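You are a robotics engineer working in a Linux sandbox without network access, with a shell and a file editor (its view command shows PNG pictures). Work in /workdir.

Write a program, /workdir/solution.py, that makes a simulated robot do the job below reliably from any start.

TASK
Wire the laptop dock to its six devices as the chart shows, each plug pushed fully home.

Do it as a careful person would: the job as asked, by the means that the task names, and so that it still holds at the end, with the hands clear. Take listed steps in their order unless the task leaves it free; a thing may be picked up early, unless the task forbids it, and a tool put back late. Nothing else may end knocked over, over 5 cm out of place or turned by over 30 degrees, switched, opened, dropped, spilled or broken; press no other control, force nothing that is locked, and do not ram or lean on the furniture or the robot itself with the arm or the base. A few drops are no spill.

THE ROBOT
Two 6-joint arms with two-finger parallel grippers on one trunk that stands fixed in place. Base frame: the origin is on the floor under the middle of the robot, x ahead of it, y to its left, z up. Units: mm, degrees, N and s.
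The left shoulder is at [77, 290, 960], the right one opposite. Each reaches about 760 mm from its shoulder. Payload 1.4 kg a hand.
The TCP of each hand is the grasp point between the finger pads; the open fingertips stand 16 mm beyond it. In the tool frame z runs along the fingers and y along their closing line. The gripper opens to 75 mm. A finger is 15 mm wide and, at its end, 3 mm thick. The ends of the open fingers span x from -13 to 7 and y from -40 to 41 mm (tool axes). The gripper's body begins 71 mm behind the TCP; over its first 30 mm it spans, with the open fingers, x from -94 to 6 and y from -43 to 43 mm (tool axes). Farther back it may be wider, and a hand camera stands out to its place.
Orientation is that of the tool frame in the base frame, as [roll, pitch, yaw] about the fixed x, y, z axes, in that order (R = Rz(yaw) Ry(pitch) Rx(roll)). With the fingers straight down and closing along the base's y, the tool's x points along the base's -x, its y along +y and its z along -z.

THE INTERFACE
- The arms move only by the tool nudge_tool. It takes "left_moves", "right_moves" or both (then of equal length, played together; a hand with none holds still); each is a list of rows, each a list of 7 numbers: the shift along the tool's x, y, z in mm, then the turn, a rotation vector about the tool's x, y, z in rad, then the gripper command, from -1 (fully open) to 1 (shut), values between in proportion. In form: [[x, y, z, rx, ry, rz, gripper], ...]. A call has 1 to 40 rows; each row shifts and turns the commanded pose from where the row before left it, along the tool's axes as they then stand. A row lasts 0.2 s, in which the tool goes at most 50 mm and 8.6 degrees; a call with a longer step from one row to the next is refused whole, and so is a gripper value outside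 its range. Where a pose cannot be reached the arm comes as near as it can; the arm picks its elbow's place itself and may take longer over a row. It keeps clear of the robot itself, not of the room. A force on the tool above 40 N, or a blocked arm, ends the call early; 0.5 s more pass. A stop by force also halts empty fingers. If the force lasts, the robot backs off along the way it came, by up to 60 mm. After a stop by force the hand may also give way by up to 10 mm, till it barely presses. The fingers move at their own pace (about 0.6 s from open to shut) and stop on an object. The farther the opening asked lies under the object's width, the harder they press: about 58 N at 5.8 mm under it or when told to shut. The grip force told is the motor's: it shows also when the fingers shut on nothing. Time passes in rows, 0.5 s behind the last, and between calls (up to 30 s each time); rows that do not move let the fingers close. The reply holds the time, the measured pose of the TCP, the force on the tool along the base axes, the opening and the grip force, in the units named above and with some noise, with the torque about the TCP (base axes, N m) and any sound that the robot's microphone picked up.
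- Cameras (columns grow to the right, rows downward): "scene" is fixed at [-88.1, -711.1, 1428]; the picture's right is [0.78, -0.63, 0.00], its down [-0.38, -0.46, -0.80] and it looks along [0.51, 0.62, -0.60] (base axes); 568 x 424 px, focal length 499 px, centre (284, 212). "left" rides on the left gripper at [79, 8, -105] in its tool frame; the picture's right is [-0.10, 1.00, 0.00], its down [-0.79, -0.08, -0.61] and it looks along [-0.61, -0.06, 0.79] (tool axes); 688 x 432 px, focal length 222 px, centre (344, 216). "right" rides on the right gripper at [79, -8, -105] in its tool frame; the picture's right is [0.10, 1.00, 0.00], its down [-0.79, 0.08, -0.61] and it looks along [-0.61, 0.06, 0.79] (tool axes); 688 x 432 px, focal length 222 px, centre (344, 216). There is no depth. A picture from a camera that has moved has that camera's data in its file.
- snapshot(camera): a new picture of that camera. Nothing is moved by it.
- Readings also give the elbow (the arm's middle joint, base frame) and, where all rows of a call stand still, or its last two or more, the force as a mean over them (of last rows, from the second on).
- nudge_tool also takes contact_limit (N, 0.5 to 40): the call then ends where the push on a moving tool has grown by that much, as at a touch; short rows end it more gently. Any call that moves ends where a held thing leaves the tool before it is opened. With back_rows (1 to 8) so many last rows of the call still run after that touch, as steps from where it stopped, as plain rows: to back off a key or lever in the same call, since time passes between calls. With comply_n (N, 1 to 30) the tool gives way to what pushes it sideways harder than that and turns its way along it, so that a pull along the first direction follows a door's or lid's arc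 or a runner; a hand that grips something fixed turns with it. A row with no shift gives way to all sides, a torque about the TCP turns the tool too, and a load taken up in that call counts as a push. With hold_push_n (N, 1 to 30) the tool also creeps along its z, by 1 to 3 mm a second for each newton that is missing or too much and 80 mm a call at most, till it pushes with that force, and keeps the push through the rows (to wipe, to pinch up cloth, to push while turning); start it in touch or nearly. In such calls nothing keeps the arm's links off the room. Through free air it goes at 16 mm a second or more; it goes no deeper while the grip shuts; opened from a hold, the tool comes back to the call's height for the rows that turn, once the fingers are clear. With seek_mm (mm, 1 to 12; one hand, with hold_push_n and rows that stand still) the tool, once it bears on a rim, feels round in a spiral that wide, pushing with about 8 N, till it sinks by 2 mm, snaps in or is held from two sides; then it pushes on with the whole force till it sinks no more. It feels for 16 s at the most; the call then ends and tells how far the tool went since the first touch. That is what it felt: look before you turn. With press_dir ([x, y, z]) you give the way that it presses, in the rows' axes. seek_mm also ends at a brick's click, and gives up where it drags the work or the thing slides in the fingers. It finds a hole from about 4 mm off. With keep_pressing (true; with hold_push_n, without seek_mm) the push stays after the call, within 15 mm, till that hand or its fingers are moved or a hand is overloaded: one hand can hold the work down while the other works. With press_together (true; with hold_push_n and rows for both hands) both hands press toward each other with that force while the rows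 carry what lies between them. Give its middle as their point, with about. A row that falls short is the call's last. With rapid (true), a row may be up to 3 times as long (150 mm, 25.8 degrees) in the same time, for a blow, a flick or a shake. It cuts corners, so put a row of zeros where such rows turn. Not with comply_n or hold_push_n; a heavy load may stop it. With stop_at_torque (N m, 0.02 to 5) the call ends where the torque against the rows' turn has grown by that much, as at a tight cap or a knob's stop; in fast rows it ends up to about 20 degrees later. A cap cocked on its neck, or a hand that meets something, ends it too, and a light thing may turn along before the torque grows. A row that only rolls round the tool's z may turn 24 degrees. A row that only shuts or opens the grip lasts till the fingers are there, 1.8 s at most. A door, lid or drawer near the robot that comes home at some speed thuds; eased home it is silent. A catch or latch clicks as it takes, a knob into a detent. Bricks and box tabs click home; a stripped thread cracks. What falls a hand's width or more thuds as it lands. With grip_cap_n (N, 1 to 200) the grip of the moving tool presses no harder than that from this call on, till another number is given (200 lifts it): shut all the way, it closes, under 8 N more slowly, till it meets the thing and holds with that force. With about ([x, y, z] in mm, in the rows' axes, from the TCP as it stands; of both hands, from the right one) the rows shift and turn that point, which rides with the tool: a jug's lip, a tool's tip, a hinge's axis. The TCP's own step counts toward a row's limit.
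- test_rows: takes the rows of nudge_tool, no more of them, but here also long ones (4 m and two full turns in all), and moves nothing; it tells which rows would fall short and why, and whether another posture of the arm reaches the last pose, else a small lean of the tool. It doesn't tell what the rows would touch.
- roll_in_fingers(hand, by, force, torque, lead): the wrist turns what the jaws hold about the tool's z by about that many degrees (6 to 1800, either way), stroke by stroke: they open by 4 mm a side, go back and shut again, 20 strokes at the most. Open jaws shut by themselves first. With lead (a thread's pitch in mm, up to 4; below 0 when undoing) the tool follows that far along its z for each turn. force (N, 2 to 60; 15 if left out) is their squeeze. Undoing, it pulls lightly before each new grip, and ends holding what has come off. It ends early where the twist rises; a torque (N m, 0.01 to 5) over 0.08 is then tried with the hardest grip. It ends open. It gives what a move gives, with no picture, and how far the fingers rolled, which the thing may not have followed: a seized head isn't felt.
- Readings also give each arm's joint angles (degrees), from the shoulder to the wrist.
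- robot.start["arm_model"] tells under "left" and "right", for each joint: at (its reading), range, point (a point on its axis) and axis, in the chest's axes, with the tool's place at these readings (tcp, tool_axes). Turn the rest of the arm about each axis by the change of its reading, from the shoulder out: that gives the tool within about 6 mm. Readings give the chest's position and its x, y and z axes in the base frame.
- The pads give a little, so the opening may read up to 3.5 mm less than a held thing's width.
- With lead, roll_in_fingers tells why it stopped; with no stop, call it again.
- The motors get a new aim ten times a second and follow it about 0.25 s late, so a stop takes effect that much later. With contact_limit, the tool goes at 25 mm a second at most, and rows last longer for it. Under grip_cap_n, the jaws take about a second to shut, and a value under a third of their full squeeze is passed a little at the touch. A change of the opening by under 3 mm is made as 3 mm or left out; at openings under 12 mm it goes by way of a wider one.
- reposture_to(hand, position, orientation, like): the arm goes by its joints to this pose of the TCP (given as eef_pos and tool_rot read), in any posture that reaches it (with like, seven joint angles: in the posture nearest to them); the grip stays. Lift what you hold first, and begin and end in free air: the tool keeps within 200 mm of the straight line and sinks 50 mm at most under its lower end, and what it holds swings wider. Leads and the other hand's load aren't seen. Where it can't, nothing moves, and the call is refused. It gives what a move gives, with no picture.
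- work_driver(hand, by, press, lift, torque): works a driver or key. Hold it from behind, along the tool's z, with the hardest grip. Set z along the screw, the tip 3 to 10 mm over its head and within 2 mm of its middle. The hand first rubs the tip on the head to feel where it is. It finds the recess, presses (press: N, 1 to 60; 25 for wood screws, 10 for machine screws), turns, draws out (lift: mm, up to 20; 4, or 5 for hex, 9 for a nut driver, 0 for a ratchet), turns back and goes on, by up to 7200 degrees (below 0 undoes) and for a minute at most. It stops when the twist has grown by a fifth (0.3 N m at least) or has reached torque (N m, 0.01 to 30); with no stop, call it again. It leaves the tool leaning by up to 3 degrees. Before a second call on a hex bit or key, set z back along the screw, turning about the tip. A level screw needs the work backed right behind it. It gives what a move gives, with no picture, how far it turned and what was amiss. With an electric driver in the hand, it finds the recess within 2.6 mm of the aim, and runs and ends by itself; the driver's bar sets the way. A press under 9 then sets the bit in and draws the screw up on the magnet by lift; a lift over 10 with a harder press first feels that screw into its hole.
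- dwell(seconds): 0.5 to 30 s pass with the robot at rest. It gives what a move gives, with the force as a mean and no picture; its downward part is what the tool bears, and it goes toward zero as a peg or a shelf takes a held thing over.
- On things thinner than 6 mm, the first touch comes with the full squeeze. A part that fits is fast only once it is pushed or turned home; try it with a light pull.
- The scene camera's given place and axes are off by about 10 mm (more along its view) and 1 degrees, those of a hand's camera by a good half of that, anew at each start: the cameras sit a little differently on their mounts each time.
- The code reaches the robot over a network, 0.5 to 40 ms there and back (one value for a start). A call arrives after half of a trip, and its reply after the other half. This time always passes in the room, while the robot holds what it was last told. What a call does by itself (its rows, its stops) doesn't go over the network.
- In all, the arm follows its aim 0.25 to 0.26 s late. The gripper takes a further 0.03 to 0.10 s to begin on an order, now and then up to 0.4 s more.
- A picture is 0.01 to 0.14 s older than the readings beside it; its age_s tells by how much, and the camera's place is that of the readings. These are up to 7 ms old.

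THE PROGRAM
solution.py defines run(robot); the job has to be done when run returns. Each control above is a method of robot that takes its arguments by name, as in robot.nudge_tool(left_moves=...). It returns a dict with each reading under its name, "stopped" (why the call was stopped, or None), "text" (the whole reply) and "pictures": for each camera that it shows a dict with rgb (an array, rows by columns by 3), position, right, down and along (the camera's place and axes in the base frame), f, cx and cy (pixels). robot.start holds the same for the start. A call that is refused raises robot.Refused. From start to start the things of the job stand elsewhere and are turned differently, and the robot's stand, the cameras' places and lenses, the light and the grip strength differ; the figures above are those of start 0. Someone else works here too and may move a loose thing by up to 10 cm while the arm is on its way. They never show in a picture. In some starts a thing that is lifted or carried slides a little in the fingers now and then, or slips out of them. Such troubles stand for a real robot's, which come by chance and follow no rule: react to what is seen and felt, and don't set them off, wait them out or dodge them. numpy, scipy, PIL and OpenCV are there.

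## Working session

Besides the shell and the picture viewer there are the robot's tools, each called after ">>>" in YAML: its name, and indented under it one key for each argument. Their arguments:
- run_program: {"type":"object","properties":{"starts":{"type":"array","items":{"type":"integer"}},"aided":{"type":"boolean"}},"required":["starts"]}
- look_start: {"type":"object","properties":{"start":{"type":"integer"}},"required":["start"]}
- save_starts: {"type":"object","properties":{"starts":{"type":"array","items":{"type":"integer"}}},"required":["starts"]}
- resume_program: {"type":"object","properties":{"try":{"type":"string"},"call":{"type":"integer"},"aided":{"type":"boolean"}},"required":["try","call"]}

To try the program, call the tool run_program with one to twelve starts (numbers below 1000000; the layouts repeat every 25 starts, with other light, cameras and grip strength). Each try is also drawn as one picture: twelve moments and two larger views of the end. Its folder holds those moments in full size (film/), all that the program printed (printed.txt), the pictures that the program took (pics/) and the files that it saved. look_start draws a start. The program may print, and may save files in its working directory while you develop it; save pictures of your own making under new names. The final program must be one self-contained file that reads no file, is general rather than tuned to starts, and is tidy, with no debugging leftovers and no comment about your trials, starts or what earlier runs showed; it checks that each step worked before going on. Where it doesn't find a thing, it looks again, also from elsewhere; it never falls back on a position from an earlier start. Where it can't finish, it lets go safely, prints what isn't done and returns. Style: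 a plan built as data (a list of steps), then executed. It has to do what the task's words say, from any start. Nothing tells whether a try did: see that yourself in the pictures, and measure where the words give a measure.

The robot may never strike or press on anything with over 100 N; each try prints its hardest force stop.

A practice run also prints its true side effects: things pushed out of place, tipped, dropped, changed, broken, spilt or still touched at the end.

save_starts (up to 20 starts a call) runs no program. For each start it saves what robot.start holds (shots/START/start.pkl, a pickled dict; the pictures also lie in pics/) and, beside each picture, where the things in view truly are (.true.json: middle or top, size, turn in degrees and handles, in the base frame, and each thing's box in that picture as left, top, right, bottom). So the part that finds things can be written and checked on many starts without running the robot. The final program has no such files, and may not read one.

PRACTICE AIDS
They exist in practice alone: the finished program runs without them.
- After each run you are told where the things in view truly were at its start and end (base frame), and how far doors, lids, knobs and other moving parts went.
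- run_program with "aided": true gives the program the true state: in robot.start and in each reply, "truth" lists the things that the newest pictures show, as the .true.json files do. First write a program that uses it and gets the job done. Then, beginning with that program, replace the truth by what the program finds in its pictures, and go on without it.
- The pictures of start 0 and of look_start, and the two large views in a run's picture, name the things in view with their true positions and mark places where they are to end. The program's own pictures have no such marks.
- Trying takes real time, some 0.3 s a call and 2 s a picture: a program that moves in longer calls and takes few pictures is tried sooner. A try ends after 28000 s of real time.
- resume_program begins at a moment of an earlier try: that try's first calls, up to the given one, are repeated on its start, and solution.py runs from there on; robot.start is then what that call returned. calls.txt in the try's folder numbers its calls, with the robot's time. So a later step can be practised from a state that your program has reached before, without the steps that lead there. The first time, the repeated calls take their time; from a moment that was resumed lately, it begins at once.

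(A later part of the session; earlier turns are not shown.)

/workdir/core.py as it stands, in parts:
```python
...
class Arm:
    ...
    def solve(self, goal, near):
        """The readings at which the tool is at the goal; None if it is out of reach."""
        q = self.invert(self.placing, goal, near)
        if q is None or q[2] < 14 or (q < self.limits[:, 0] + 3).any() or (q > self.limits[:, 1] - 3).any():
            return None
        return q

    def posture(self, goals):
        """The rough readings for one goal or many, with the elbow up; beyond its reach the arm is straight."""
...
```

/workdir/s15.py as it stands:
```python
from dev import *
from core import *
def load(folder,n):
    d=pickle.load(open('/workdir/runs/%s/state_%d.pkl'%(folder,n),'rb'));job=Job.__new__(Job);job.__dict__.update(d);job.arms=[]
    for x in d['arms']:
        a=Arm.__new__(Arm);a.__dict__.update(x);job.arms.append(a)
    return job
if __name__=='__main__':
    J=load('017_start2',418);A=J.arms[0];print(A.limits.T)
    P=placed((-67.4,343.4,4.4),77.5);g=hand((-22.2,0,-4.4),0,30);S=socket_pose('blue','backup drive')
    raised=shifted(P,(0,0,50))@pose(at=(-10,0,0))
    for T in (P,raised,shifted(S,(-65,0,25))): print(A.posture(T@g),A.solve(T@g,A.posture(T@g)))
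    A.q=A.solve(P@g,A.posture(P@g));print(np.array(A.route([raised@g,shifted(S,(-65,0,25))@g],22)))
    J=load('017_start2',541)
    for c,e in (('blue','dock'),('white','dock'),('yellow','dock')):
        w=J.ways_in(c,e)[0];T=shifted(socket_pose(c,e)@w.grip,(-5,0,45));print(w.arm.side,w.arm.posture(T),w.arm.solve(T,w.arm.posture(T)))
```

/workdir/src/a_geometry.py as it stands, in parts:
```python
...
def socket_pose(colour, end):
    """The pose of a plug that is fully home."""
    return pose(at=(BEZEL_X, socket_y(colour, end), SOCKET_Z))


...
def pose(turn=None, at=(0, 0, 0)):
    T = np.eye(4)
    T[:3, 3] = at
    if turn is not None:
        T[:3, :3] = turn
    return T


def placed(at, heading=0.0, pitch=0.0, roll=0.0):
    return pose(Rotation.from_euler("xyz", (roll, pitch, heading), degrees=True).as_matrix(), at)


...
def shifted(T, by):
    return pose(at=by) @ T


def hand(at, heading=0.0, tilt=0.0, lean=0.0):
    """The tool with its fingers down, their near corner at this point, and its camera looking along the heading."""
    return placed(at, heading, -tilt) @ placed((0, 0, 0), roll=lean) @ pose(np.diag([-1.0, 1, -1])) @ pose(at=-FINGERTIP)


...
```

```bash
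cd /workdir; for s in 0 12 5 ; do echo "######## $s"; python3 sl.py runs/019_start$s/log.txt | sed -E 's/ o\([^)]*\)/ o/g; s/(, )*stopped in row [0-9]+ \((left|right) hand\): //g' | cut -c1-600; done
```

```text
######## 0
 S4
PLAN white>dock blue>dock green>dock black>dock yellow>router yellow>dock red>screen red>dock blue>backup drive white>card reader green>speaker black>power supply
[23 34s] white dock: S1 @(-27,-86,84) R .95 .00 d(0.4,-1.5,0.9) .88 s-1.10 H(1.00/7 0.1,0.,0.6,0.) o o o o o o P13(-5.1) P0(-6.3) !snap P22(-1.6) G(0.78/45 -0.3)
[48 78s] blue dock: S1 @(-92,15,-90) L .82 .93 d(3.6,1.9,1.3) .84 s-0.40 H(0.95/18 -0.2,0.,0.,-0.5) o o o o o o P13(-2.7) P0(-3.9) P22(-1.) !snap P29(2.1) G(0.72/49 0.5)
[75 123s] green dock: S1 @(-148,-34,100) R .72 .55 d(-0.7,-1.3,1.) .57 s-1.30 H(0.80/4 0.1,0.,0.5,0.) o P13(-5.7) P22(-4.7) !snapthe arm was blocked P29(0.) G(0.94/51 0.4)
[97 161s] black dock: S1 @(-198,-36,-108) L .00 .00 d(1.1,3.,2.4) .00 s-0.60 H(0.92/22 0.2,0.,-1.2,-0.4) o o o P13(-4.1) P0(-11.5) H(0.54/13 0.2,0.2,0.1,0.1) MISS o o o o o o P13(-3.8) !snap,  P22(-0.6) G(0.71/48 0.4)
[131 216s] yellow router: S1 @(-40,23,68) N <rake [0.4 2.7 4.1] [-2.6  0.6  3.2]> !pop,  S1 @(-63,28,84) N ASIDE(-100,76,45) .54 .88 d(-2.4,-2.9,13.4) .91 d(0.9,-4.2,11.5) .90 d(1.3,-2.6,8.7) .91 d(1.,-3.,8.2) <stuck the fingers didn't close on the yellow plug alone>
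[167 280s] yellow router: S1 @(-60,28,82) N ASIDE(-90,76,45) .81 .94 d(2.2,-1.2,1.8) .99 s-0.70 S1 @(-88,77,64) L <stuck row 5 steps farther than a row can; nothing moved> G(0.96/52 0.) G(0.14/8 -7.7) G(0.60/41 -0.4) G(0.63/43 0.5) S8
PLAN white>dock yellow>router yellow>dock red>screen red>dock blue>backup drive white>card reader green>speaker black>power supply
[211 340s] white dock: S1 @(-72,23,46) R .91 .98 d(0.6,-0.1,0.6) .74 s-1.10 H(0.88/7 0.2,-0.1,1.1,0.) o P13(-4.8) P0(-6.1) !snap,  P22(-2.2) G(0.88/51 -0.9)
[231 372s] yellow router: S1 @(-88,77,64) L <stuck row 5 steps farther than a row can; nothing moved>
[234 377s] yellow router: S1 @(-88,76,62) L <stuck row 4 steps farther than a row can; nothing moved>
[237 384s] yellow dock: S1 @(-137,-300,-96) R .76 .87 d(-1.7,3.4,0.1) .69 s-0.40 H(0.92/11 0.1,0.,0.6,0.) o o o o o o P13(-17.2) P0(-20.4) H(1.00/13 0.1,0.1,0.3,0.2) MISS o o o P13(-11.1) P0(-16.) H(1.00/14 0.,0.1,0.,0.2) MISS o o P13(-11.3) P0(-14.5) H(1.00/14 -0.,-0.1,-0.1,-0.1) MISS o o P13(-10.8) P0(-12.8) P22(-11.3) P29(-11.6) !the arm was blocked P33(-12.3) !the arm was blocked P36(-12.4) !the arm was blocked P36(-12.) G(0.00/0 0.) <stuck the yellow plug didn't snap into the dock>
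[287 478s] yellow dock: S1 S4 @(-6,38,-14) N <rake [15.   3.5  8. ] [-3.5 -3.3  1.9]> S1 @(-66,30,36) R .73 .56 d(5.6,-1.6,1.5) .51 s-2.10 H(0.79/11 -0.,0.2,0.,-0.) o o o o P13(-10.3) P0(-17.8) H(0.79/11 -0.,0.1,-0.1,-0.1) MISS o P13(-11.7) P0(-20.2) H(0.93/14 -0.1,-0.1,0.,-0.6) MISS o P13(-11.8) P0(-20.2) H(0.81/13 -0.2,0.1,0.,-0.5) MISS o P13(-11.5) P0(-19.8) H(0.81/13 0.1,-0.,0.1,-0.2) MISS o o o o o o P13(-12.) P0(-19.) H(0.81/13 -0.1,-0.1,-0.,-0.4) MISS o o o o o P13(-11.7) P0(-19.7) H(0.88/14 -0.,0.1,-0.,-0.4) MISS o o o P13(-12.3) P0(-19.6) H(0.82/14 -0.2,0.1,0.1,-0.7) MISS o P13(-12.3)
[373 620s] red screen: S1 @(-115,99,-90) N ASIDE(-130,63,-45) .99 .00 d(0.3,2.8,0.9) .00 s-0.40 S1 @(-128,60,-54) R .99 .00 d(0.9,5.3,1.6) .79 s-0.80 H(0.78/21 0.,-0.2,-0.1,-0.1) o o o o o o P13(-14.) P22(-9.2) !the arm was blocked P29(-5.7) P33(3.5) !the arm was blocked P36(48.8) !the arm was blocked P36(49.6) !thud,  G(0.30/17 -8.1) <stuck the red plug didn't snap into the screen>
[423 710s] red screen: S1 S8 <stuck a red plug isn't in sight>
[442 731s] red dock: S1 @(-111,35,98) R .85 .75 d(-0.9,-2.6,1.4) .85 s-0.40 H(0.92/21 0.3,0.,2.8,-0.5) o o o o o P13(-2.8) P0(-3.9) !snap,  P22(2.6) G(0.80/69 0.6)
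[470 781s] blue backup drive: S1 @(-77,344,86) L .00 .94 d(1.6,-2.5,0.5) .00 s-0.80 H(1.00/14 0.1,-0.,0.5,0.3) o o o o o o P13(-10.4) P0(-22.4) H(1.00/14 -0.1,-0.1,0.,-0.2) MISS o o o P13(-5.4) P22(-3.2) !snap,  P29(-1.3) G(0.76/52 0.4)
[503 838s] white card reader: S1 @(-83,-342,-80) R .90 .81 d(-1.6,3.3,0.3) .75 s-1.10 H(0.88/7 0.2,-0.,1.2,0.) o o o P13(-8.6) P0(-17.1) H(0.88/7 -0.,-0.,-0.2,-0.) MISS o o o P13(-6.8) P0(-16.3) H(0.88/7 0.,-0.,0.1,-0.) MISS o o P13(-6.9) P0(-17.6) H(0.88/7 -0.,-0.,0.,-0.) MISS o o o P13(-6.8) P0(-16.3) H(0.88/7 -0.,0.,-0.1,-0.) MISS o o o o o P13(-6.7) P0(-15.1) H(0.88/7 0.,0.,0.1,-0.) MISS o o o o P13(-6.9) P0(-16.5) H(0.88/7 -0.,-0.,0.,-0.) MISS o o o o o o P13(-5.2) P0(-6.1) !snap,  P22(-1.4) G(0.71/41 0.7)
[569 952s] green speaker: S1 @(-106,-299,-74) R .55 .55 d(1.3,0.2,0.1) .54 s-1.30 H(1.00/5 0.1,-0.1,0.5,0.) o o o o P13(-15.4) P0(-24.7) H(1.00/5 0.,0.1,0.2,-0.) MISS o o o o o o P13(-10.4) P0(-20.5) H(1.00/5 -0.,0.,-0.1,-0.) MISS o o o P13(-3.6) P22(-1.1) !the arm was blocked P29(-1.1) !the arm was blocked P33(-1.4) !snapthe arm was blocked P36(2.6) G(0.93/50 -0.1)
[612 1022s] black power supply: S1 @(-200,203,104) N ASIDE(-150,227,60) .94 .93 d(0.1,-2.,1.8) .80 s-0.60 S1 @(-150,229,58) L .87 .91 d(0.7,-2.7,1.2) .76 s-0.60 H(0.96/23 -0.1,0.1,0.1,0.1) o o o P13(-4.3) P0(-4.8) !snap,  P22(0.5) G(0.96/64 0.1) S4
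PLAN yellow>dock yellow>router
[659 1094s] yellow dock: S1 @(-74,-5,52) R .53 .61 d(1.3,-3.7,4.) .71 d(-0.9,0.5,0.3) .79 s-2.40 H(1.00/6 0.,-0.,0.,0.) o o o o o P13(-8.2) P0(-19.6) H(1.00/6 -0.,0.,-0.,-0.) MISS o o o P13(-11.3) P0(-21.) H(1.00/6 0.,-0.,0.,0.) MISS o o o o P13(-12.3) P0(-21.6) H(1.00/6 -0.,0.,-0.1,-0.) MISS o P13(-11.3) P0(-21.4) H(1.00/6 0.,-0.,0.,0.) MISS o o P13(-11.9) P0(-22.9) H(1.00/6 -0.,0.,-0.,-0.) MISS o o P13(-11.3) P0(-21.1) H(1.00/6 -0.,0.,-0.,-0.) MISS o o o o o P13(-11.6) P0(-21.1) H(1.00/6 -0.,-0.,-0.1,-0.) MISS o o o o o o P13(-11.8) P0(-20.4) H(1.00/6 0.,-0.,0.1,0.) MISS <stuck the yellow pl
[736 1238s] yellow dock: S1 @(-69,15,62) R .77 .56 d(3.9,-1.6,0.2) .70 s-2.10 H(0.78/7 0.1,0.,0.6,0.) o o o o o o P13(-9.2) P0(-18.5) H(0.67/6 -0.,0.,-0.1,-0.) MISS o o o o o o P13(-11.8) P0(-21.7) H(0.67/6 0.,-0.,0.,0.) MISS o o o P13(-11.) P0(-21.3) H(0.67/6 -0.,0.,-0.1,-0.) MISS o o o P13(-11.1) P0(-20.5) H(0.67/6 0.,0.,0.,0.) MISS o P13(-11.) P0(-20.4) H(0.67/6 -0.,0.,-0.,-0.) MISS o o o o o o P13(-11.9) P0(-21.7) H(0.67/6 -0.,-0.,-0.1,-0.) MISS o o o o o P13(-11.6) P0(-20.7) H(0.67/6 0.,0.,-0.,0.) MISS o o o o o P13(-11.8) P0(-21.8) H(0.67/6 0.,-0.,0.,0.) MISS <stuck the yellow plug doesn
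[813 1376s] yellow router: S1 S8 @(-75,75,72) N ASIDE(-120,63,45) .46 <stuck it is out of the left arm's reach>
[834 1404s] yellow router: S1 S4 <stuck a yellow plug isn't in sight> S8
PLAN yellow>dock yellow>router
[863 1444s] yellow dock: S1 @(-59,25,60) R .89 .56 d(5.7,-6.4,8.9) .56 d(6.7,-7.6,7.1) .56 d(5.7,-4.7,5.4) .31 <stuck the yellow plug isn't where it was>
[887 1487s] yellow dock: S1 @(-81,81,74) R .41 .43 d(3.2,-2.7,0.7) .63 s-2.10 H(0.89/8 0.1,-0.1,1.,-0.1) o o o o o o P13(-9.8) P0(-18.) H(0.78/7 -0.1,-0.,-0.,-0.1) MISS o o o o o o P13(-11.8) P0(-20.8) H(0.78/7 -0.,0.,-0.,-0.1) MISS o o o o o P13(-12.) P0(-21.4) H(1.00/9 -0.1,0.1,0.,-0.1) MISS o o P13(-11.8) P0(-20.7) H(1.00/9 -0.,0.1,0.,-0.1) MISS o o o o o P13(-12.) P0(-21.6) H(0.89/8 -0.1,-0.,0.,-0.4) MISS o o o o o o P13(-12.2) P0(-23.) H(0.90/9 -0.1,-0.1,0.,-0.3) MISS o o o o o o P13(-12.7) P0(-24.4) H(1.00/11 -0.1,0.,0.,-0.3) MISS o o o o P13(-12.2) P0(-21.9) H(1.00/11 -0.1,0.1,0.1,-0.4)
[969 1632s] yellow router: S1 @(-69,83,58) L <stuck row 5 steps farther than a row can; nothing moved>
[972 1638s] yellow router: S1 @(-70,82,58) L .55 .69 d(0.1,-0.2,2.4) .70 s-2.40 H(1.00/7 -0.1,-0.1,-0.5,-0.) o o o o o o P13(-8.9) P0(-18.8) H(0.86/6 -0.,-0.,-0.2,0.) MISS o o P13(-10.9) P0(-11.9) P22(-10.7) !the arm was blocked P29(-10.4) !the arm was blocked P33(-9.3) !the arm was blocked P36(-0.8) !the hardest at 40 Nthe force on the to P36(-0.5) G(0.00/0 0.) <stuck the yellow plug didn't snap into the router>
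[1016 1762s] end
######## 12
 S4
PLAN blue>dock white>dock red>dock black>dock green>dock yellow>router yellow>dock blue>backup drive white>card reader green>speaker black>power supply
[23 34s] blue dock: S1 @(-39,77,-90) L .00 .99 d(0.5,2.5,0.5) .97 s-0.50 H(1.00/12 0.2,-0.1,0.1,0.8) o P13(-5.4) !snap P22(-1.2) G(0.87/59 0.4)
[43 70s] white dock: S1 @(-72,-42,78) R .00 .97 d(2.1,-0.4,0.4) .00 s-1.10 H(1.00/8 -0.,-0.,0.6,-0.4) o o o P13(-6.1) P0(-7.1) P22(-4.7) !snap P29(-1.3) G(1.00/58 -0.)
[67 111s] red dock: S1 @(-73,10,-92) L .72 .70 d(3.,7.3,11.3) .80 d(1.3,3.8,10.7) .76 d(2.5,3.7,10.3) .87 d(2.2,4.,10.6) <stuck the fingers didn't close on the red plug alone>
[91 151s] red dock: S1 @(-73,10,-94) L .86 .80 d(3.8,4.7,6.8) .87 d(2.3,3.5,10.5) .86 d(3.5,3.8,10.1) .84 d(2.5,3.1,10.2) <stuck the fingers didn't close on the red plug alone>
[120 202s] black dock: S1 @(-143,110,-94) L .00 .74 d(0.7,0.6,0.9) .75 s-0.60 H(0.83/20 -0.2,0.1,-0.4,0.) o o o P13(-2.4) !snap P22(1.1) G(0.49/33 0.)
[142 239s] green dock: S1 @(-196,103,96) R .64 .60 d(1.8,-1.7,1.2) .62 s-0.90 H(0.80/4 0.1,-0.,0.4,0.) o o o P13(-4.3) !snap P22(-0.6) G(0.58/32 -1.)
[164 275s] yellow router: S1 S8 @(-20,25,68) N <rake [-10.8  -2.5  19.4] [-9.3 -1.8 16.7]> !pop S1 @(-28,19,86) N <rake [ 2.7 -1.  -0.8] [-0.4  0.2  3.6]> S1 @(-54,26,84) N <rake [3.8 1.5 0.5] [0.2 0.8 1.9]> S1 @(-71,32,72) L .73 .66 d(-2.9,-2.6,10.3) .60 d(-1.3,-0.9,10.1) .68 d(-1.3,-1.1,10.5) .70 <stuck it is out of the left arm's reach>
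[234 391s] yellow router: <stuck row 8 steps farther than a row can; nothing moved>
[235 392s] end
######## 5
 S4
PLAN white>dock blue>dock black>dock green>dock yellow>router yellow>dock red>screen red>dock blue>backup drive white>card reader green>speaker black>power supply
[23 33s] white dock: S1 @(-39,38,92) R .98 .00 d(0.4,-0.5,-0.7) .00 s-0.70 H(1.00/7 0.1,-0.,0.8,0.) o P13(-7.) P0(-8.) P22(-5.6) !snap P29(-2.1) G(0.98/57 0.2)
[44 71s] blue dock: S1 @(-79,30,-96) L .91 .94 d(0.3,0.7,2.1) .93 s-0.20 H(0.76/13 0.1,-0.1,0.4,0.3) o P13(-6.4) !snap P22(-2.5) G(0.84/57 -0.1)
[64 103s] black dock: S1 @(-174,108,-90) L .96 .00 d(1.2,0.5,1.5) .94 !the hardest at 40 Nthe force on the to s0.40 H(0.80/20 0.1,-0.,0.5,0.2) o o o P13(-3.3) P22(-0.7) !snap, the hardest at 40 N P29(1.1) G(0.81/56 0.4)
[89 147s] green dock: S1 @(-178,-61,88) R .00 .59 d(-1.2,0.8,1.) .55 s-1.20 H(1.00/5 -0.,-0.,-0.1,0.) o o P13(-3.2) !snap, the hardest at 40 N P22(1.6) G(0.61/33 -0.)
[111 184s] yellow router: S1 @(-56,-35,76) R .94 .94 d(1.7,-3.2,0.2) .97 s-0.40 H(0.58/7 -0.2,-0.,-1.8,-0.) o o o o o o P13(-7.9) !snap, the hardest at 40 N P22(-1.5) G(0.76/53 -4.9) <stuck the yellow plug didn't snap into the router>
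[135 223s] yellow router: G(0.75/53 -5.) P22(-4.6) !the hardest at 40 Nthe arm was blocked P29(-4.9) !the hardest at 40 Nthe arm was blocked P33(-5.) !the hardest at 40 Nthe arm was blocked P36(-4.6) !the hardest at 40 Nthe arm was blocked P36(-4.8) G(0.59/41 -1.2) <stuck the yellow plug didn't snap into the router>
[155 254s] yellow dock: S1 S8 @(-122,-48,-86) L .96 .96 d(2.,2.4,9.9) .96 d(3.4,0.7,0.4) .73 s-0.10 H(0.90/9 0.2,0.,1.3,0.1) o o o o o o P13(-16.8) P0(-24.9) H(1.00/12 0.1,0.,0.2,0.1) MISS o P13(-3.8) P22(-1.7) !snap, the hardest at 40 N P29(1.7) G(0.87/61 -0.1)
[210 340s] red screen: S1 @(-102,-54,-108) N ASIDE(-60,-54,-60) .92 .93 d(-3.,2.4,0.9) .85 s-0.40 S1 @(-60,-61,-76) R .00 .00 d(0.2,2.6,0.4) .00 s-0.40 H(0.96/22 -0.2,-0.1,0.7,-1.) o o o o o P13(-6.6) P0(-7.7) P22(-4.5) !snap, the hardest at 40 Nthe arm was  P29(-0.7) G(0.98/84 0.2)
[250 405s] red dock: S1 @(-94,48,78) R .00 .00 d(0.8,-1.,0.7) .00 s-0.40 H(1.00/23 0.,-0.,1.3,-0.7) o o o o o o P13(-6.5) P0(-7.4) P22(-5.7) !snap, the hardest at 40 Nthe arm was  P29(-0.7) G(1.00/86 0.3)
[278 452s] blue backup drive: S1 @(-83,346,78) L .00 .00 d(-0.4,-0.2,0.2) .97 s-0.20 H(1.00/16 0.2,0.1,-0.1,1.) o o o o o o P13(-4.) !snap, the hardest at 40 N P22(-1.4) G(0.79/54 -0.2)
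[304 494s] white card reader: S1 @(-16,318,118) N !the hardest at 42 Nthe force on the t <stuck the force on the tool passed its limit at 42 N (the readings are from after the>
[312 509s] white card reader: S1 @(-18,316,124) N !the hardest at 42 Nthe force on the t <stuck the force on the tool passed its limit at 42 N (the readings are from after the>
[321 527s] green speaker: S1 @(-181,-410,-100) R .87 .65 d(-1.,0.3,2.1) .52 s-1.20 H(1.00/4 0.,-0.,0.3,0.) o o o P13(-3.9) P22(0.4) !snap, the hardest at 42 N P29(3.) G(0.69/37 -0.4)
[346 570s] black power supply: S1 @(-112,431,78) L .00 .77 d(-0.5,-1.3,0.7) .71 s-0.30 H(0.84/21 -0.3,0.1,-0.9,-0.1) o P13(-4.1) P0(-4.9) !snap, the hardest at 42 N P22(0.1) G(0.88/60 -1.1) S4
PLAN yellow>router white>card reader
[379 622s] yellow router: G(0.86/60 -1.3) P22(-1.) !the hardest at 42 Nthe arm was blocked P29(-1.2) !the hardest at 42 Nthe arm was blocked P33(-1.2) !the hardest at 42 Nthe arm was blocked P36(-1.) !the hardest at 42 Nthe arm was blocked P36(-1.) G(0.87/61 -0.1)
[399 653s] white card reader: S1 @(-30,320,112) N <rake [-0.9 -2.7 34.8] [-11.8   5.3  22. ]> S1 @(-30,320,112) N <rake [-15.9   1.1  30.6] [-14.3   5.2  31.5]> S1 @(-30,321,108) N <rake [-22.2   7.6   0.7] [-7.1  2.  11.4]> S1 @(-30,323,112) N <rake [-20.8   7.5   0.3] [-6.2  1.4 10.6]> <stuck no good hold on the white plug was found>
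[437 733s] white card reader: S1 @(-23,323,106) N <rake [-20.7   5.4   0. ] [-9.1  3.2 11.2]> S1 @(-23,324,108) N !the hardest at 42 Nthe force on the t <stuck the force on the tool passed its limit at 42 N (the readings are from after the> S8
PLAN white>card reader
[474 791s] white card reader: S1 @(-22,321,112) N <rake [-33.1  10.8   0.3] [-15.9   7.5  32.1]> S1 @(-24,325,110) N <rake [-20.3   6.2   0.3] [-14.4   5.9  24.3]> S1 @(-21,321,106) N <rake [-21.5  -1.5   2.1] [-15.4   3.2  27.9]> !pop, the hardest at 91 Nthe force on t <stuck the force on the tool passed its limit at 91 N (the readings are from after the >
[504 853s] white card reader: S1 @(-20,320,108) N !the hardest at 91 Nthe force on the to <stuck the force on the tool passed its limit at 70 N (the readings are from after the > G(0.70/38 -0.4) G(1.00/86 0.3) G(0.61/33 -0.1) G(0.89/76 0.2) G(0.46/27 -1.4) G(0.84/57 -0.3) G(0.81/57 -0.3) G(0.50/34 0.3) G(0.60/41 -0.1) G(0.03/2 0.) G(0.93/64 -1.1) S4
PLAN white>card reader yellow>router
[545 909s] white card reader: S1 @(-21,318,110) N !the hardest at 91 Nthe force on the t <stuck the force on the tool passed its limit at 41 N (the readings are from after the>
[554 927s] white card reader: S1 @(-23,319,122) N <rake [ 2.9 -5.6  2.5] [-8.5  1.4 14.2]> S1 @(-15,324,104) N <rake [0.1 2.3 1.4] [-7.2  2.5 11.8]> S1 @(-14,323,102) N <rake [-0.6  0.8  1. ] [-5.2  2.3  8.3]> S1 @(-10,324,98) N <rake [2.1 0.4 2.7] [-2.7  0.7  6. ]> <stuck no good hold on the white plug was found>
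[594 1003s] yellow router: S1 @(-71,302,68) L .93 .94 d(0.4,-2.6,-0.2) .80 s-0.10 H(0.90/9 0.,-0.,0.1,0.) o o o o o o P13(-10.4) !snap, the hardest at 91 N P22(-5.8) G(0.93/65 -0.7)
[620 1046s] end
```

```bash
cd /workdir; for s in 6 9 13 14 ; do echo "######## $s"; python3 sl.py runs/019_start$s/log.txt | sed -E 's/ o\([^)]*\)/o/g; s/(, )*stopped in row [0-9]+ \((left|right) hand\): //g; s/the hardest at [0-9]+ N//g; s/ H\([^)]*\) MISS/ M/g; s/ \.[0-9][0-9]//g; s/the force on the tool passed its limit at/F/g; s/\(the readings[^>]*//g' | cut -c1-420 | head -24; done
```

```text
######## 6
 S4
PLAN blue>dock white>dock black>dock green>dock yellow>router yellow>dock red>screen red>dock blue>backup drive white>card reader green>speaker black>power supply
[23 33s] blue dock: S1 @(-52,50,-88) L d(2.5,0.6,0.5) s-0.60 H(0.94/16 0.1,0.2,-0.4,0.7)o P13(-5.7) !snap P22(-1.6) G(0.71/48 0.)
[45 74s] white dock: S1 @(-68,-51,96) R d(-0.1,-1.8,0.) s-1.10 H(1.00/8 0.,0.,0.5,-0.1)o P13(-5.9) P0(-6.8) !snap P22(-2.5) G(0.93/54 -0.2)
[66 111s] black dock: S1 @(-98,109,-86) L d(1.6,4.1,1.4) s-0.80 H(0.71/17 0.1,0.3,-1.,-0.3)ooo P13(-2.6) !snap P22(0.7) G(0.59/40 0.4)
[88 148s] green dock: S1 @(-126,-9,80) R d(-0.4,-0.7,0.1) s-1.40 H(1.00/4 0.,-0.1,0.1,0.)o P13(-6.8) P22(-4.4) !the arm was blocked P29(-4.5) !the arm was blocked P33(-4.4) !snapthe arm was blocked P36(1.) G(0.67/37 0.3)
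[114 190s] yellow router: S1 @(-17,54,92) N <rake [ 1.7 -0.7 26. ] [-7.8 -1.2 14.3]> S1 S8 @(-18,54,92) N <rake [-1.5  5.  32. ] [-14.1  -0.5  22.2]> S1 S4 @(-9,51,78) N <rake [-9.2 -8.7  8.3] [-9.9 -4.6 14.4]> S1 S8 @(-12,54,86) N <rake [ 0.7 -3.6 20.1] [-10.9  -3.4  19.1]> <stuck no good hold on the yellow plug was found>
[199 327s] yellow router: S1 S4 @(-10,52,80) N <rake [-8.4 -2.9 14.4] [-10.7  -3.4  19.3]> S1 S8 @(-12,55,86) N <rake [-10.3   7.8  22.5] [-17.5   1.5  29.7]> !pop,  S1 S4 @(-19,53,96) N !the force on the t <stuck F 40 N > G(0.64/35 0.3) G(1.00/59 0.2) G(0.19/13 -2.9) G(0.49/33 -3.1) !pop,  S8
PLAN black>dock blue>dock yellow>router yellow>dock red>screen red>dock blue>backup drive white>card reader green>speaker black>power supply
[294 465s] black dock: !thud,  G(0.10/7 -4.7) <stuck the black plug has left the dock>
[297 472s] black dock: S4 @(-212,-278,82) R <stuck the black plug isn't where it was> G(0.70/38 0.2) G(0.97/56 0.1) S8
PLAN blue>dock black>power supply yellow>router black>dock yellow>dock red>screen red>dock blue>backup drive white>card reader green>speaker
[338 528s] blue dock: S1 @(-7,13,-18) R d(0.7,-1.2,9.7) d(0.3,-0.8,4.8) d(2.2,2.9,9.8) d(1.,0.2,0.8) s-0.40 H(0.56/10 0.1,-0.,0.7,-0.)oo P13(-2.3) P0(-12.2) Moooo P13(-6.6) P0(-7.2) P22(-4.7) !the arm was blocke P29(-4.4) !the arm was blocke P33(-4.8) !the arm was blocke P36(-4.9) !the arm was blocke P36(-4.8) G(0.90/61 -2.4) <stuck the blue plug didn't snap into the dock>
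[391 610s] blue dock: G(0.78/53 -2.5) !snap,  P22(-0.) G(0.97/66 -0.5)
[404 627s] black power supply: S1 @(-204,-280,74) N ASIDE(-160,-112,-60) d(1.2,-4.1,1.1) s-0.40 S1 @(-159,-119,-72) L d(1.,1.,2.2) s-0.60 H(0.54/13 0.7,0.1,2.4,0.7)oooooo P13(-7.) P0(-7.8) !snap,  P22(-2.2) G(0.57/38 0.6)
[447 702s] yellow router: S1 @(-10,55,70) N <rake [  1.6 -10.7  19.1] [-4.9 -1.   9.3]> S1 S4 @(-9,52,76) N <rake [-2.1 -6.7 16.3] [-5.1 -1.5 11.9]> S1 @(-18,56,86) N <rake [-6.2 -6.6 19.2] [-8.8 -3.  15.4]> S1 S8 @(-19,54,92) N <rake [-11.6   4.7  23.4] [-15.    0.3  23.4]> <stuck no good hold on the yellow plug was found>
[515 819s] yellow router: S1 S4 @(-19,54,96) N !pop, the force on <stuck F 49 N > G(0.76/41 0.7) G(0.48/28 0.) G(0.28/19 -2.7) G(0.85/57 0.5) S8
PLAN blue>dock black>dock yellow>router yellow>dock red>screen red>dock blue>backup drive white>card reader green>speaker
[561 884s] blue dock: S1 @(-1,13,-4) R d(2.7,5.1,9.5) d(-0.3,-1.5,-0.9) s-0.20 H(0.79/11 0.1,0.1,0.7,0.)oo P13(-2.5) P0(-13.7) Moo P13(-6.2) P22(-4.6) P29(-3.1) !the arm was blocke P33(-2.6) !snap, the arm was  P36(-0.4) G(0.84/57 -0.8)
[601 950s] black dock: S1 @(-192,43,-114) L d(0.7,3.9,2.8) s-0.80 H(0.96/23 -0.5,-0.2,-1.6,-0.5)ooooo P13(2.2) P0(-0.1) Moooooo P13(-4.8) P0(-6.8) Moooooo P13(-4.6) P0(-6.9) Moooooo P13(-4.2) P0(-6.3) Moo P13(-4.1) P0(-5.9) !snap,  P22(-0.3) G(0.57/39 0.2)
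[661 1083s] yellow router: S1 @(-13,58,90) N <rake [ 1.1 -4.5 24.6] [-7.7 -0.9 11.7]> S1 @(-13,56,90) N <rake [-3.2 -4.3 19.6] [-8.1 -2.3 14.1]> S1 @(-13,56,90) N <rake [-7.1 -4.  18.4] [-8.5 -0.6 17.7]> S1 S4 @(-13,56,90) N <rake [-6.2 -2.9 19.1] [-11.8  -1.9  21.6]> <stuck no good hold on the yellow plug was found>
[711 1178s] yellow router: S1 S8 @(-12,58,88) N !pop,  <rake [-11.9   4.4  18.2] [-15.5  -0.5  24.9]> S1 S4 @(-15,57,100) N <rake [-6.7 -8.   0.5] [-9.9 -2.9 14.8]> S1 @(-36,60,84) N ASIDE(-130,144,45) d(0.6,-3.5,-0.6) s-0.20 S1 @(-130,141,68) L d(0.,-6.,4.2) d(-0.3,-3.8,1.7) s-0.40 H(0.91/10 0.1,0.2,0.5,0.)oooooo P13(-15.5) P0(-26.3) Mooo P13(-6.4) P22(-5.) !the arm was blocked P29(-4.9) !the arm was blocked P33(-3.
[835 1376s] end
######## 9
 S4
PLAN green>dock white>dock blue>dock black>dock yellow>router yellow>dock red>screen red>dock white>card reader green>speaker black>power supply
[23 33s] green dock: S1 @(-12,-62,72) N <rake [ 1.7 -0.1  0.2] [-2.3 -0.1  3.3]> S1 @(-59,-60,70) R d(0.6,-1.,2.9) s-1.50 H(0.75/3 -0.,-0.,-0.2,-0.)oooo P13(-10.1) P0(-11.) P22(-7.6) !the arm was blocked P29(-7.4) !the arm was blocked P33(-7.4) !the arm was blocked P36(-6.8) !the arm was blocked P36(-5.2) G(0.65/35 -3.7) <stuck the green plug didn't snap into the dock>
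[63 103s] green dock: G(0.61/33 -3.3) P22(-2.1) !the arm was blocked P29(-2.1) !snapthe arm was blocked P33(3.) G(0.59/32 0.2)
[79 124s] white dock: S1 S8 @(-42,15,50) R d(3.6,-3.3,0.5) s-1.10 H(1.00/10 0.1,-0.1,0.9,-0.1)oooooo P13(-7.) P0(-8.3) !snap,  P22(-3.5) G(0.93/54 0.5)
[124 188s] blue dock: S1 @(-102,93,-108) L d(-0.9,2.,0.1) s-0.50 H(0.93/14 -0.,-0.2,0.7,-0.)o P13(-6.1) P0(-7.7) !snap,  P22(-1.8) G(0.63/43 0.6)
[147 228s] black dock: S1 @(-196,-48,-98) L d(0.3,2.,1.4) s-0.90 H(0.67/16 0.1,0.1,0.4,0.2)oooo P13(-3.6) P22(-2.) !snap,  P29(2.1) G(0.50/34 1.)
[172 272s] yellow router: S1 @(-108,-31,88) N ASIDE(-60,-7,30) d(1.3,-2.5,0.9) s-0.10 S1 @(-58,-1,42) L d(1.8,2.9,-0.5) s0.20 H(0.80/8 0.1,0.,0.3,0.)ooo P13(-9.8) P0(-10.4) P22(-8.6) !the arm was blocked P29(-6.7) !snapthe arm was blocked P33(-2.3) G(0.86/60 0.1)
[214 341s] yellow dock: S1 @(-105,-34,-72) L d(4.1,3.3,0.6) s-0.40 H(0.80/12 0.1,-0.1,0.7,0.1)oooo P13(-6.9) !snap,  P22(-2.6) G(0.80/56 -0.2)
[239 383s] red screen: S1 @(-194,35,-98) N ASIDE(-120,35,-45) d(0.,1.8,0.9) s-0.40 S1 @(-119,27,-54) R d(-0.1,4.4,2.) s-0.70 H(1.00/31 0.4,-0.8,1.7,-0.6)ooo P13(-8.6) P0(-16.4) Mo P13(-6.4) P0(-11.8) Moo P13(-6.2) P0(-13.6) Moo P13(-8.8) P0(-16.3) Mo P13(-5.6) P0(-6.5) P22(-4.7) !the arm was blocked P29(-4.6) !the arm was blocked P33(-3.8) !the force on the  P36(60.) !the force on the  P36(37.) G(0.39/17 -8.6) <stuck
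[307 499s] red screen: S1 @(-133,-36,92) R d(0.4,-2.1,1.7) s-0.70 H(1.00/23 0.4,0.1,2.5,0.3)oooooo P13(-8.3) P0(-9.3) P22(-5.7) !snap, the arm was P29(-2.4) G(0.87/75 0.7)
[334 544s] red dock: S1 S4 <stuck a red plug isn't in sight>
[345 559s] red dock: S8 <stuck a red plug isn't in sight>
[362 578s] white card reader: S1 @(-174,-314,-126) R d(-1.8,2.3,4.1) d(-2.6,2.6,4.5) d(-2.1,3.3,4.2) d(-0.1,0.6,1.8) s-0.70 H(0.90/9 -0.,0.3,0.3,0.)ooo P13(-1.3) P22(-1.6) !the arm was block P29(-1.3) !the arm was block P33(-1.2) !the force on the  P36(0.7) !the arm was block P36(14.1) G(0.16/9 -5.) <stuck the white plug didn't snap into the card reader>
[407 648s] white card reader: S1 S4 @(-6,-206,30) R <stuck the white plug isn't where it was>
[425 675s] green speaker: S1 @(-64,-392,-94) R d(1.1,2.6,0.9) s-1.50 H(1.00/5 -0.,-0.3,-0.7,0.)o P13(-4.6) P22(-3.4) !the arm was block P29(-3.5) !the arm was block P33(-3.6) !the arm was block P36(-3.2) !the arm was block P36(-2.9) G(0.76/42 -3.1) <stuck the green plug didn't snap into the speaker>
[453 718s] green speaker: G(0.72/39 -3.4) P22(-0.1) !the arm was block P29(0.5) !the arm was block P33(0.6) !snap, the arm was P36(2.5) G(0.69/38 0.)
[472 746s] black power supply: S1 @(-206,357,90) L d(-0.9,-2.4,1.2) s-0.60 H(0.62/15 0.3,-0.,0.8,0.3)ooo P13(-3.3) P0(-4.) P22(-2.) !snap, the arm was  P29(2.2) G(0.88/60 0.5) S8
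PLAN blue>backup drive white>card reader
[515 806s] blue backup drive: S1 @(-36,339,72) L d(-3.1,-4.1,0.5) s-0.50 H(1.00/15 0.1,-0.2,0.4,0.3)oooooo P13(-8.) P22(-5.4) !snap,  P29(-2.5) G(0.66/45 0.7)
[542 853s] white card reader: S1 @(-25,-222,16) R d(2.6,-0.8,0.) s-0.70 H(0.44/4 0.3,0.1,3.3,-0.3)ooo P13(-3.7) P0(-13.4) Moo P13(-2.9) P0(-14.3) Moo P13(-3.3) P0(-13.5) Mooo P13(-3.) P0(-13.2) Moo P13(-2.7) P0(-12.8) Moo P13(-1.4) P0(-9.6) H(0.38/3 -0.2,-0.,-1.5,-0.) Moooo P13(-3.1) P0(-11.1) Mooo P13(-3.2) P0(-12.1) M <stuck the white plug doesn't find its hole>
[606 956s] white card reader: S1 @(-22,-227,6) R d(3.4,0.5,-0.1) s-0.70 H(0.10/1 0.,0.,0.,-0.) H(0.43/3 0.9,-0.1,7.1,-0.1)oo P13(0.1) P22(0.) !the arm was block P29(-0.1) !the arm was block P33(0.9) !the arm was block P36(0.5) !the arm was block P36(1.1) G(0.17/10 -6.7) <stuck the white plug didn't snap into the card reader> S4
PLAN red>dock white>card reader
[643 1007s] red dock: S1 @(-137,-209,-174) N ASIDE(-70,-149,90) <stuck the red plug isn't where it was>
######## 13
 S4
PLAN blue>dock white>dock green>dock black>dock yellow>router yellow>dock red>screen red>dock blue>backup drive white>card reader green>speaker black>power supply
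[23 34s] blue dock: S1 @(-38,-7,-82) L d(1.6,1.9,-0.2) s-0.50 H(1.00/16 0.4,-0.1,0.8,1.2)oo P13(-8.5) P0(-9.3) P22(-7.7) !snap P29(-3.4) G(0.69/46 -0.3)
[45 72s] white dock: S1 @(-72,-30,90) R d(0.5,0.3,0.1) s-1.10 H(1.00/8 0.1,-0.,1.2,-0.5)oo P13(-4.7) !snap P22(-1.4) G(0.86/50 -0.7)
[66 108s] green dock: S1 @(-106,-124,92) R d(0.,-0.3,0.1) s-1.50 H(0.43/3 0.2,-0.1,1.4,0.1)oooooo P13(-8.2) P22(-8.) !snap P29(-2.6) G(0.50/27 -0.6)
[91 149s] black dock: S1 @(-191,-25,-96) L d(0.8,3.7,1.8) s-0.60 H(0.58/14 -0.1,0.4,-0.8,-0.3)oooo P13(-2.6) !snap P22(2.2) G(0.54/37 0.5)
[114 188s] yellow router: S1 @(-34,-103,98) N ASIDE(-60,-67,30) d(2.8,2.6,31.8) !the arm was blocked (hand on somethi <stuck the arm was blocked (hand on something outside); the commanded pose is now the>
[133 226s] yellow router: S1 @(-31,-117,92) N !the force on the t <stuck F 43 N >
[141 241s] yellow dock: !the force on the t <stuck F 42 N >
[144 245s] yellow dock: !the force on the t <stuck F 52 N >
[147 249s] red screen: !the force on the t <stuck F 65 N >
[150 252s] red screen: !the force on the t <stuck F 50 N >
[153 256s] red dock: !the force on the t <stuck F 62 N >
[156 260s] red dock: !the force on the t <stuck F 51 N >
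[159 263s] blue backup drive: !the force on the t <stuck F 55 N >
[162 266s] blue backup drive: !the force on the t <stuck F 40 N >
[164 268s] white card reader: !the force on the t <stuck F 63 N >
[167 272s] white card reader: !the force on the t <stuck F 40 N >
[169 274s] green speaker: !the force on the t <stuck F 51 N >
[172 277s] green speaker: !the force on the t <stuck F 56 N >
[175 280s] black power supply: !the force on the t <stuck F 40 N >
[177 283s] black power supply: !the force on the t <stuck F 47 N > !the force on the t
[182 289s] end
######## 14
 S4
PLAN black>dock blue>dock white>dock green>dock yellow>router yellow>dock red>screen red>dock blue>backup drive white>card reader green>speaker black>power supply
[23 34s] black dock: S1 @(-40,122,-92) L d(0.1,1.5,2.1) s-0.70 H(0.67/16 0.1,0.1,-0.,-0.1)o P13(-7.1) P0(-8.2) P22(-6.) !snapthe arm was blocked P29(-1.1) G(0.65/44 0.5)
[46 75s] blue dock: S1 @(-73,6,-92) L d(1.4,3.7,0.1) s-0.70 H(1.00/12 0.1,-0.1,-0.2,0.6)o P13(-5.1) P0(-6.2) !snap,  P22(-1.2) G(0.97/66 0.6)
[67 110s] white dock: S1 @(-80,-45,98) R d(-0.4,-2.2,0.4) s-1.10 H(1.00/7 0.1,0.,1.,-0.1)oooooo P13(-5.9) P0(-7.1) !snap,  P22(-2.9) G(1.00/58 0.6)
[96 164s] green dock: S1 @(-211,10,96) R d(-0.4,-1.7,1.9) s-1.10 H(0.75/3 0.1,-0.,0.9,0.)ooooo P13(-5.6) !snap,  P22(-0.9) G(0.83/45 -0.5)
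[121 209s] yellow router: S1 @(-129,-76,96) N ASIDE(-100,-16,45) d(-0.2,-0.7,0.7) s-0.20 S1 @(-98,-17,56) L d(0.1,-3.9,2.8) s-0.30 H(1.00/16 0.4,0.6,0.3,0.3)ooooo P13(-20.8) P22(-15.4) !the arm was blocked P29(-14.9) !the arm was blocked P33(-14.4) !the arm was blocked P36(-1.2) P36(2.2) G(0.06/4 3.) <stuck the yellow plug didn't snap into the router>
[169 292s] yellow router: S1 @(-148,60,-108) L d(0.,2.8,0.9) s-0.30 H(0.80/8 0.,-0.1,0.4,0.)o P13(-9.) P22(-8.) !the arm was blocked P29(-7.8) !the arm was blocked P33(-7.6) !the arm was blocked P36(-6.1) !the arm was blocked P36(-5.9) G(0.84/59 -2.2) <stuck the yellow plug didn't snap into the router>
[199 343s] yellow dock: S1 S8 @(-9,278,-62) N <rake [ 3.7  4.6 53.5] [-15.4   2.8  24.3]> S1 S4 @(-10,276,-68) N <rake [3.5 1.  0.4] [-0.2  0.4  1.9]> S1 @(-30,290,-42) L d(1.9,1.7,-0.1) s-0.20 H(0.60/6 -0.,-0.,-0.1,-0.)ooooo P13(-14.) P0(-21.7) Mo P13(-12.4) P0(-21.7) Moooo P13(-8.5) P0(-9.3) P22(-6.9) P29(-6.6) !the arm was blocked P33(-6.8) !the arm was blocked P36(-6.8) !the arm was blocked P36(-6.8) G(0.71/50 -5
[290 500s] yellow dock: G(0.59/41 -5.3) P22(-2.) !the arm was blocked P29(-1.3) !the arm was blocked P33(-0.) !snapthe arm was blocked P36(2.1) G(0.86/60 0.)
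[307 522s] red screen: S1 @(-173,23,-102) N ASIDE(-110,-1,-45) d(2.5,5.4,0.7) s-0.10 S1 @(-109,-8,-56) R <stuck row 4 steps farther than a row can; nothing moved>
[325 551s] red screen: S1 @(-110,-8,-56) R <stuck row 4 steps farther than a row can; nothing moved>
[328 558s] red dock: S1 @(-104,371,84) L d(0.,-4.8,0.2) s-0.30 H(0.91/31 0.7,0.8,1.8,0.8)ooooo P13(-6.) P0(-7.5) !snap,  P22(0.2) G(0.92/79 0.4)
[354 607s] blue backup drive: S1 @(-68,346,80) L d(-2.1,-3.2,-0.5) s-0.70 H(1.00/17 -0.2,-0.1,-1.3,0.3)oooooo P13(-6.3) P0(-7.2) P22(-3.3) !snapthe arm was blocked P29(-1.) G(0.90/61 0.6)
[382 653s] white card reader: S1 @(-65,-339,-66) R d(2.5,1.3,0.1) s-1.10 H(1.00/7 0.3,0.,1.,0.5)oooooo P13(-5.9) P0(-6.5) P22(-3.3) !snapthe arm was blocked P29(-1.9) G(0.88/51 0.4)
[412 704s] green speaker: S1 @(-178,-371,-90) R d(-0.9,2.2,1.) s-1.30 H(1.00/5 0.1,-0.3,0.,0.)oooo P13(-10.6) P0(-19.1) Moo P13(-11.9) P0(-21.9) Mooooo P13(-5.2) P22(-4.4) !snapthe arm was blocked P29(0.6) G(0.76/41 0.4)
[452 771s] black power supply: S1 S8 @(-65,-62,-46) L <stuck the black plug isn't where it was>
[480 811s] black power supply: S1 @(-57,-69,-38) L d(3.5,1.8,3.) s-7.60 d(3.9,1.9,3.4) d(2.4,0.6,2.) s-7.60 d(2.4,-0.,0.2) s-7.60 <stuck the fingers didn't close on the black plug alone> S4
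PLAN yellow>router red>screen black>power supply
[530 885s] yellow router: G(0.91/64 -2.7) !snap,  P22(0.6) G(0.90/63 0.1)
[544 906s] red screen: S1 @(-90,23,26) R d(2.8,-0.8,0.7) s-0.30 H(1.00/30 -0.2,0.1,0.7,0.2)oooooo P13(-3.4) P0(-4.2) !snap,  P22(1.3) G(1.00/86 0.2)
[571 954s] black power supply: S1 @(-80,37,132) N <rake [ 3.5 -3.7 16.1] [-0.6 -0.6  6.2]> S1 S8 @(-80,-52,-30) L d(4.4,0.3,2.5) <stuck the black plug isn't where it was>
[611 1014s] black power supply: S1 @(-80,-47,-26) L d(2.8,-0.9,1.3) s-8.20 d(4.1,0.1,-0.1) s-8.90 <stuck the black plug isn't where it was> S4
PLAN black>power supply
```

```bash
cd /workdir; tail -22 runs/019_start4/log.txt | cut -c1-200; cat > u1.py <<'E'
from s15 import *
J=load('019_start4',130);A=J.arms[0];print(A.limits.T, inv(A.to_board)[:3,3])
P=placed((-98,53,6.2),54);g=hand((-21.5,0,-6.2),0,30);S=socket_pose('yellow','router')
raised=shifted(P,(0,0,50))@pose(at=(-10,0,0))
for T in (P,raised,shifted(S,(-65,0,25)),S): print(A.posture(T@g),A.solve(T@g,A.posture(T@g)))
E
python3 u1.py
```

```text
[125 214s]    ! ['heard: snap', 'stops so far: 2', 'stopped in row 8 (right hand): the arm was blocked; the commanded pose is now the measured one']
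[126 215s] lean 29 [   1.6 -112.8   28.9    0.3   -1.     0.8] [ 0.4 -0.5 -1.4]
[127 216s] lean 0.50 [   1.3 -113.    29.1    0.2   -0.2    0.8] [-0.4  0.2 -4.2]
[130 218s] gap green (-0.6 -113.0 29.4 | r0.0 p-0.1 y0.5) share 0.56/30 d [-0.3 -0.5 -0.1  0.  -0.1  0.5] board 0.88/308 [-0.2  0.5  0.4 -0.  -0.2  0. ] open 17.9 TRUE [ -20.  -108.6   31. ] y1.0 t91
[130 218s] === STEP yellow router
[132 220s] survey ['0.90']
[132 220s] connect yellow router (-140.1 -66.5 6.2 | r0.0 p0.0 y96.0) None
[132 220s] aside right (-18.2 0.0 -6.2 | r0.0 p-5.0 y0.0) (-100.0 53.5 6.2 | r0.0 p0.0 y45.0)
[134 225s] sight yellow (-140.8 -66.4 6.5 | r-0.0 p0.4 y97.7) share 0.93/65 d [ 0.2  0.7  0.3 -0.   0.4  1.7] board 0.89/98 [-0.3  0.2  0.6  0.   0.1 -0. ] open 33.1 TRUE [-152.2  -60.4    6. ] y97.0 
[137 230s] sight yellow (-140.9 -66.6 6.6 | r-0.4 p1.1 y96.2) share 0.89/62 d [-0.3  0.1  0.2 -0.4  0.7 -1.4] board 0.93/109 [-0.3  0.7  0.3  0.   0.1 -0.2] open 25.8 TRUE [-152.2  -60.4    6. ] y97.0
[138 232s] down [ 1.8 -3.7  1. ] [1.7 1.3 5. ]
[139 232s] sight yellow (-140.9 -67.0 6.9 | r-0.7 p1.2 y97.2) share 0.88/50 d [-0.4  0.   0.3 -0.3  0.1  0.9] board 0.91/96 [-0.1  0.6  0.6 -0.   0.1 -0.1] open 25.8 TRUE [-152.2  -60.4    6. ] y97.0 
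[140 233s] shut -0.40
[146 242s] survey ['0.92']
[146 242s] connect yellow router (-98.0 52.6 6.2 | r0.0 p0.0 y54.0) left (-21.5 0.0 -6.2 | r0.0 p-30.0 y0.0)
[150 250s] sight yellow (-100.1 50.9 7.3 | r0.0 p1.0 y56.1) share 0.90/63 d [-2.6  0.7  1.1  0.   1.   2.1] board 0.89/154 [-2.  -0.6 -1.9 -0.2 -0.5  0.2] open 33.1 TRUE [-108.6   57.     6. ] y56.0 t
[155 259s] sight yellow (-101.2 50.0 7.3 | r0.4 p1.5 y55.8) share 0.88/53 d [-1.4  0.4 -0.   0.3  0.5 -0.2] board 0.88/124 [-1.8 -0.4 -0.8 -0.1 -0.3  0.2] open 25.8 TRUE [-109.6   57.     6. ] y57.0 t
[156 261s] down [1.4 3.7 0.5] [-4.3  6.3  0.9]
[157 261s] sight yellow (-101.3 50.2 6.8 | r0.5 p1.1 y55.5) share 0.93/65 d [ 0.1  0.2 -0.5  0.2 -0.4 -0.3] board 0.86/98 [-0.2 -1.  -0.4  0.  -0.   0.2] open 25.8 TRUE [-109.6   57.     6. ] y57.0 t9
[158 262s] shut 0.00
[158 262s] stuck it is out of the left arm's reach
[163 269s] end
[[-148.  -88.    2.  -88.    2. -118.]
 [ 173.  118.  175.   88.  178.  118.]] [564.76 -83.73 740.  ]
[ 49.05  72.68  41.28  69.11 118.75 105.68] [ 48.83  71.9   40.55  69.53 118.79 105.67]
[ 50.14  71.87  31.5   80.3  118.6  106.91] [ 49.92  71.11  30.72  80.74 118.63 106.91]
[ 17.92  24.88 119.69   2.23  98.55  16.3 ] [ 17.9   24.53 119.07   2.22  98.88  16.33]
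[ 15.14  38.88 103.25   4.32  97.21  13.84] [ 15.13  38.38 102.53   4.39  97.54  13.88]
```

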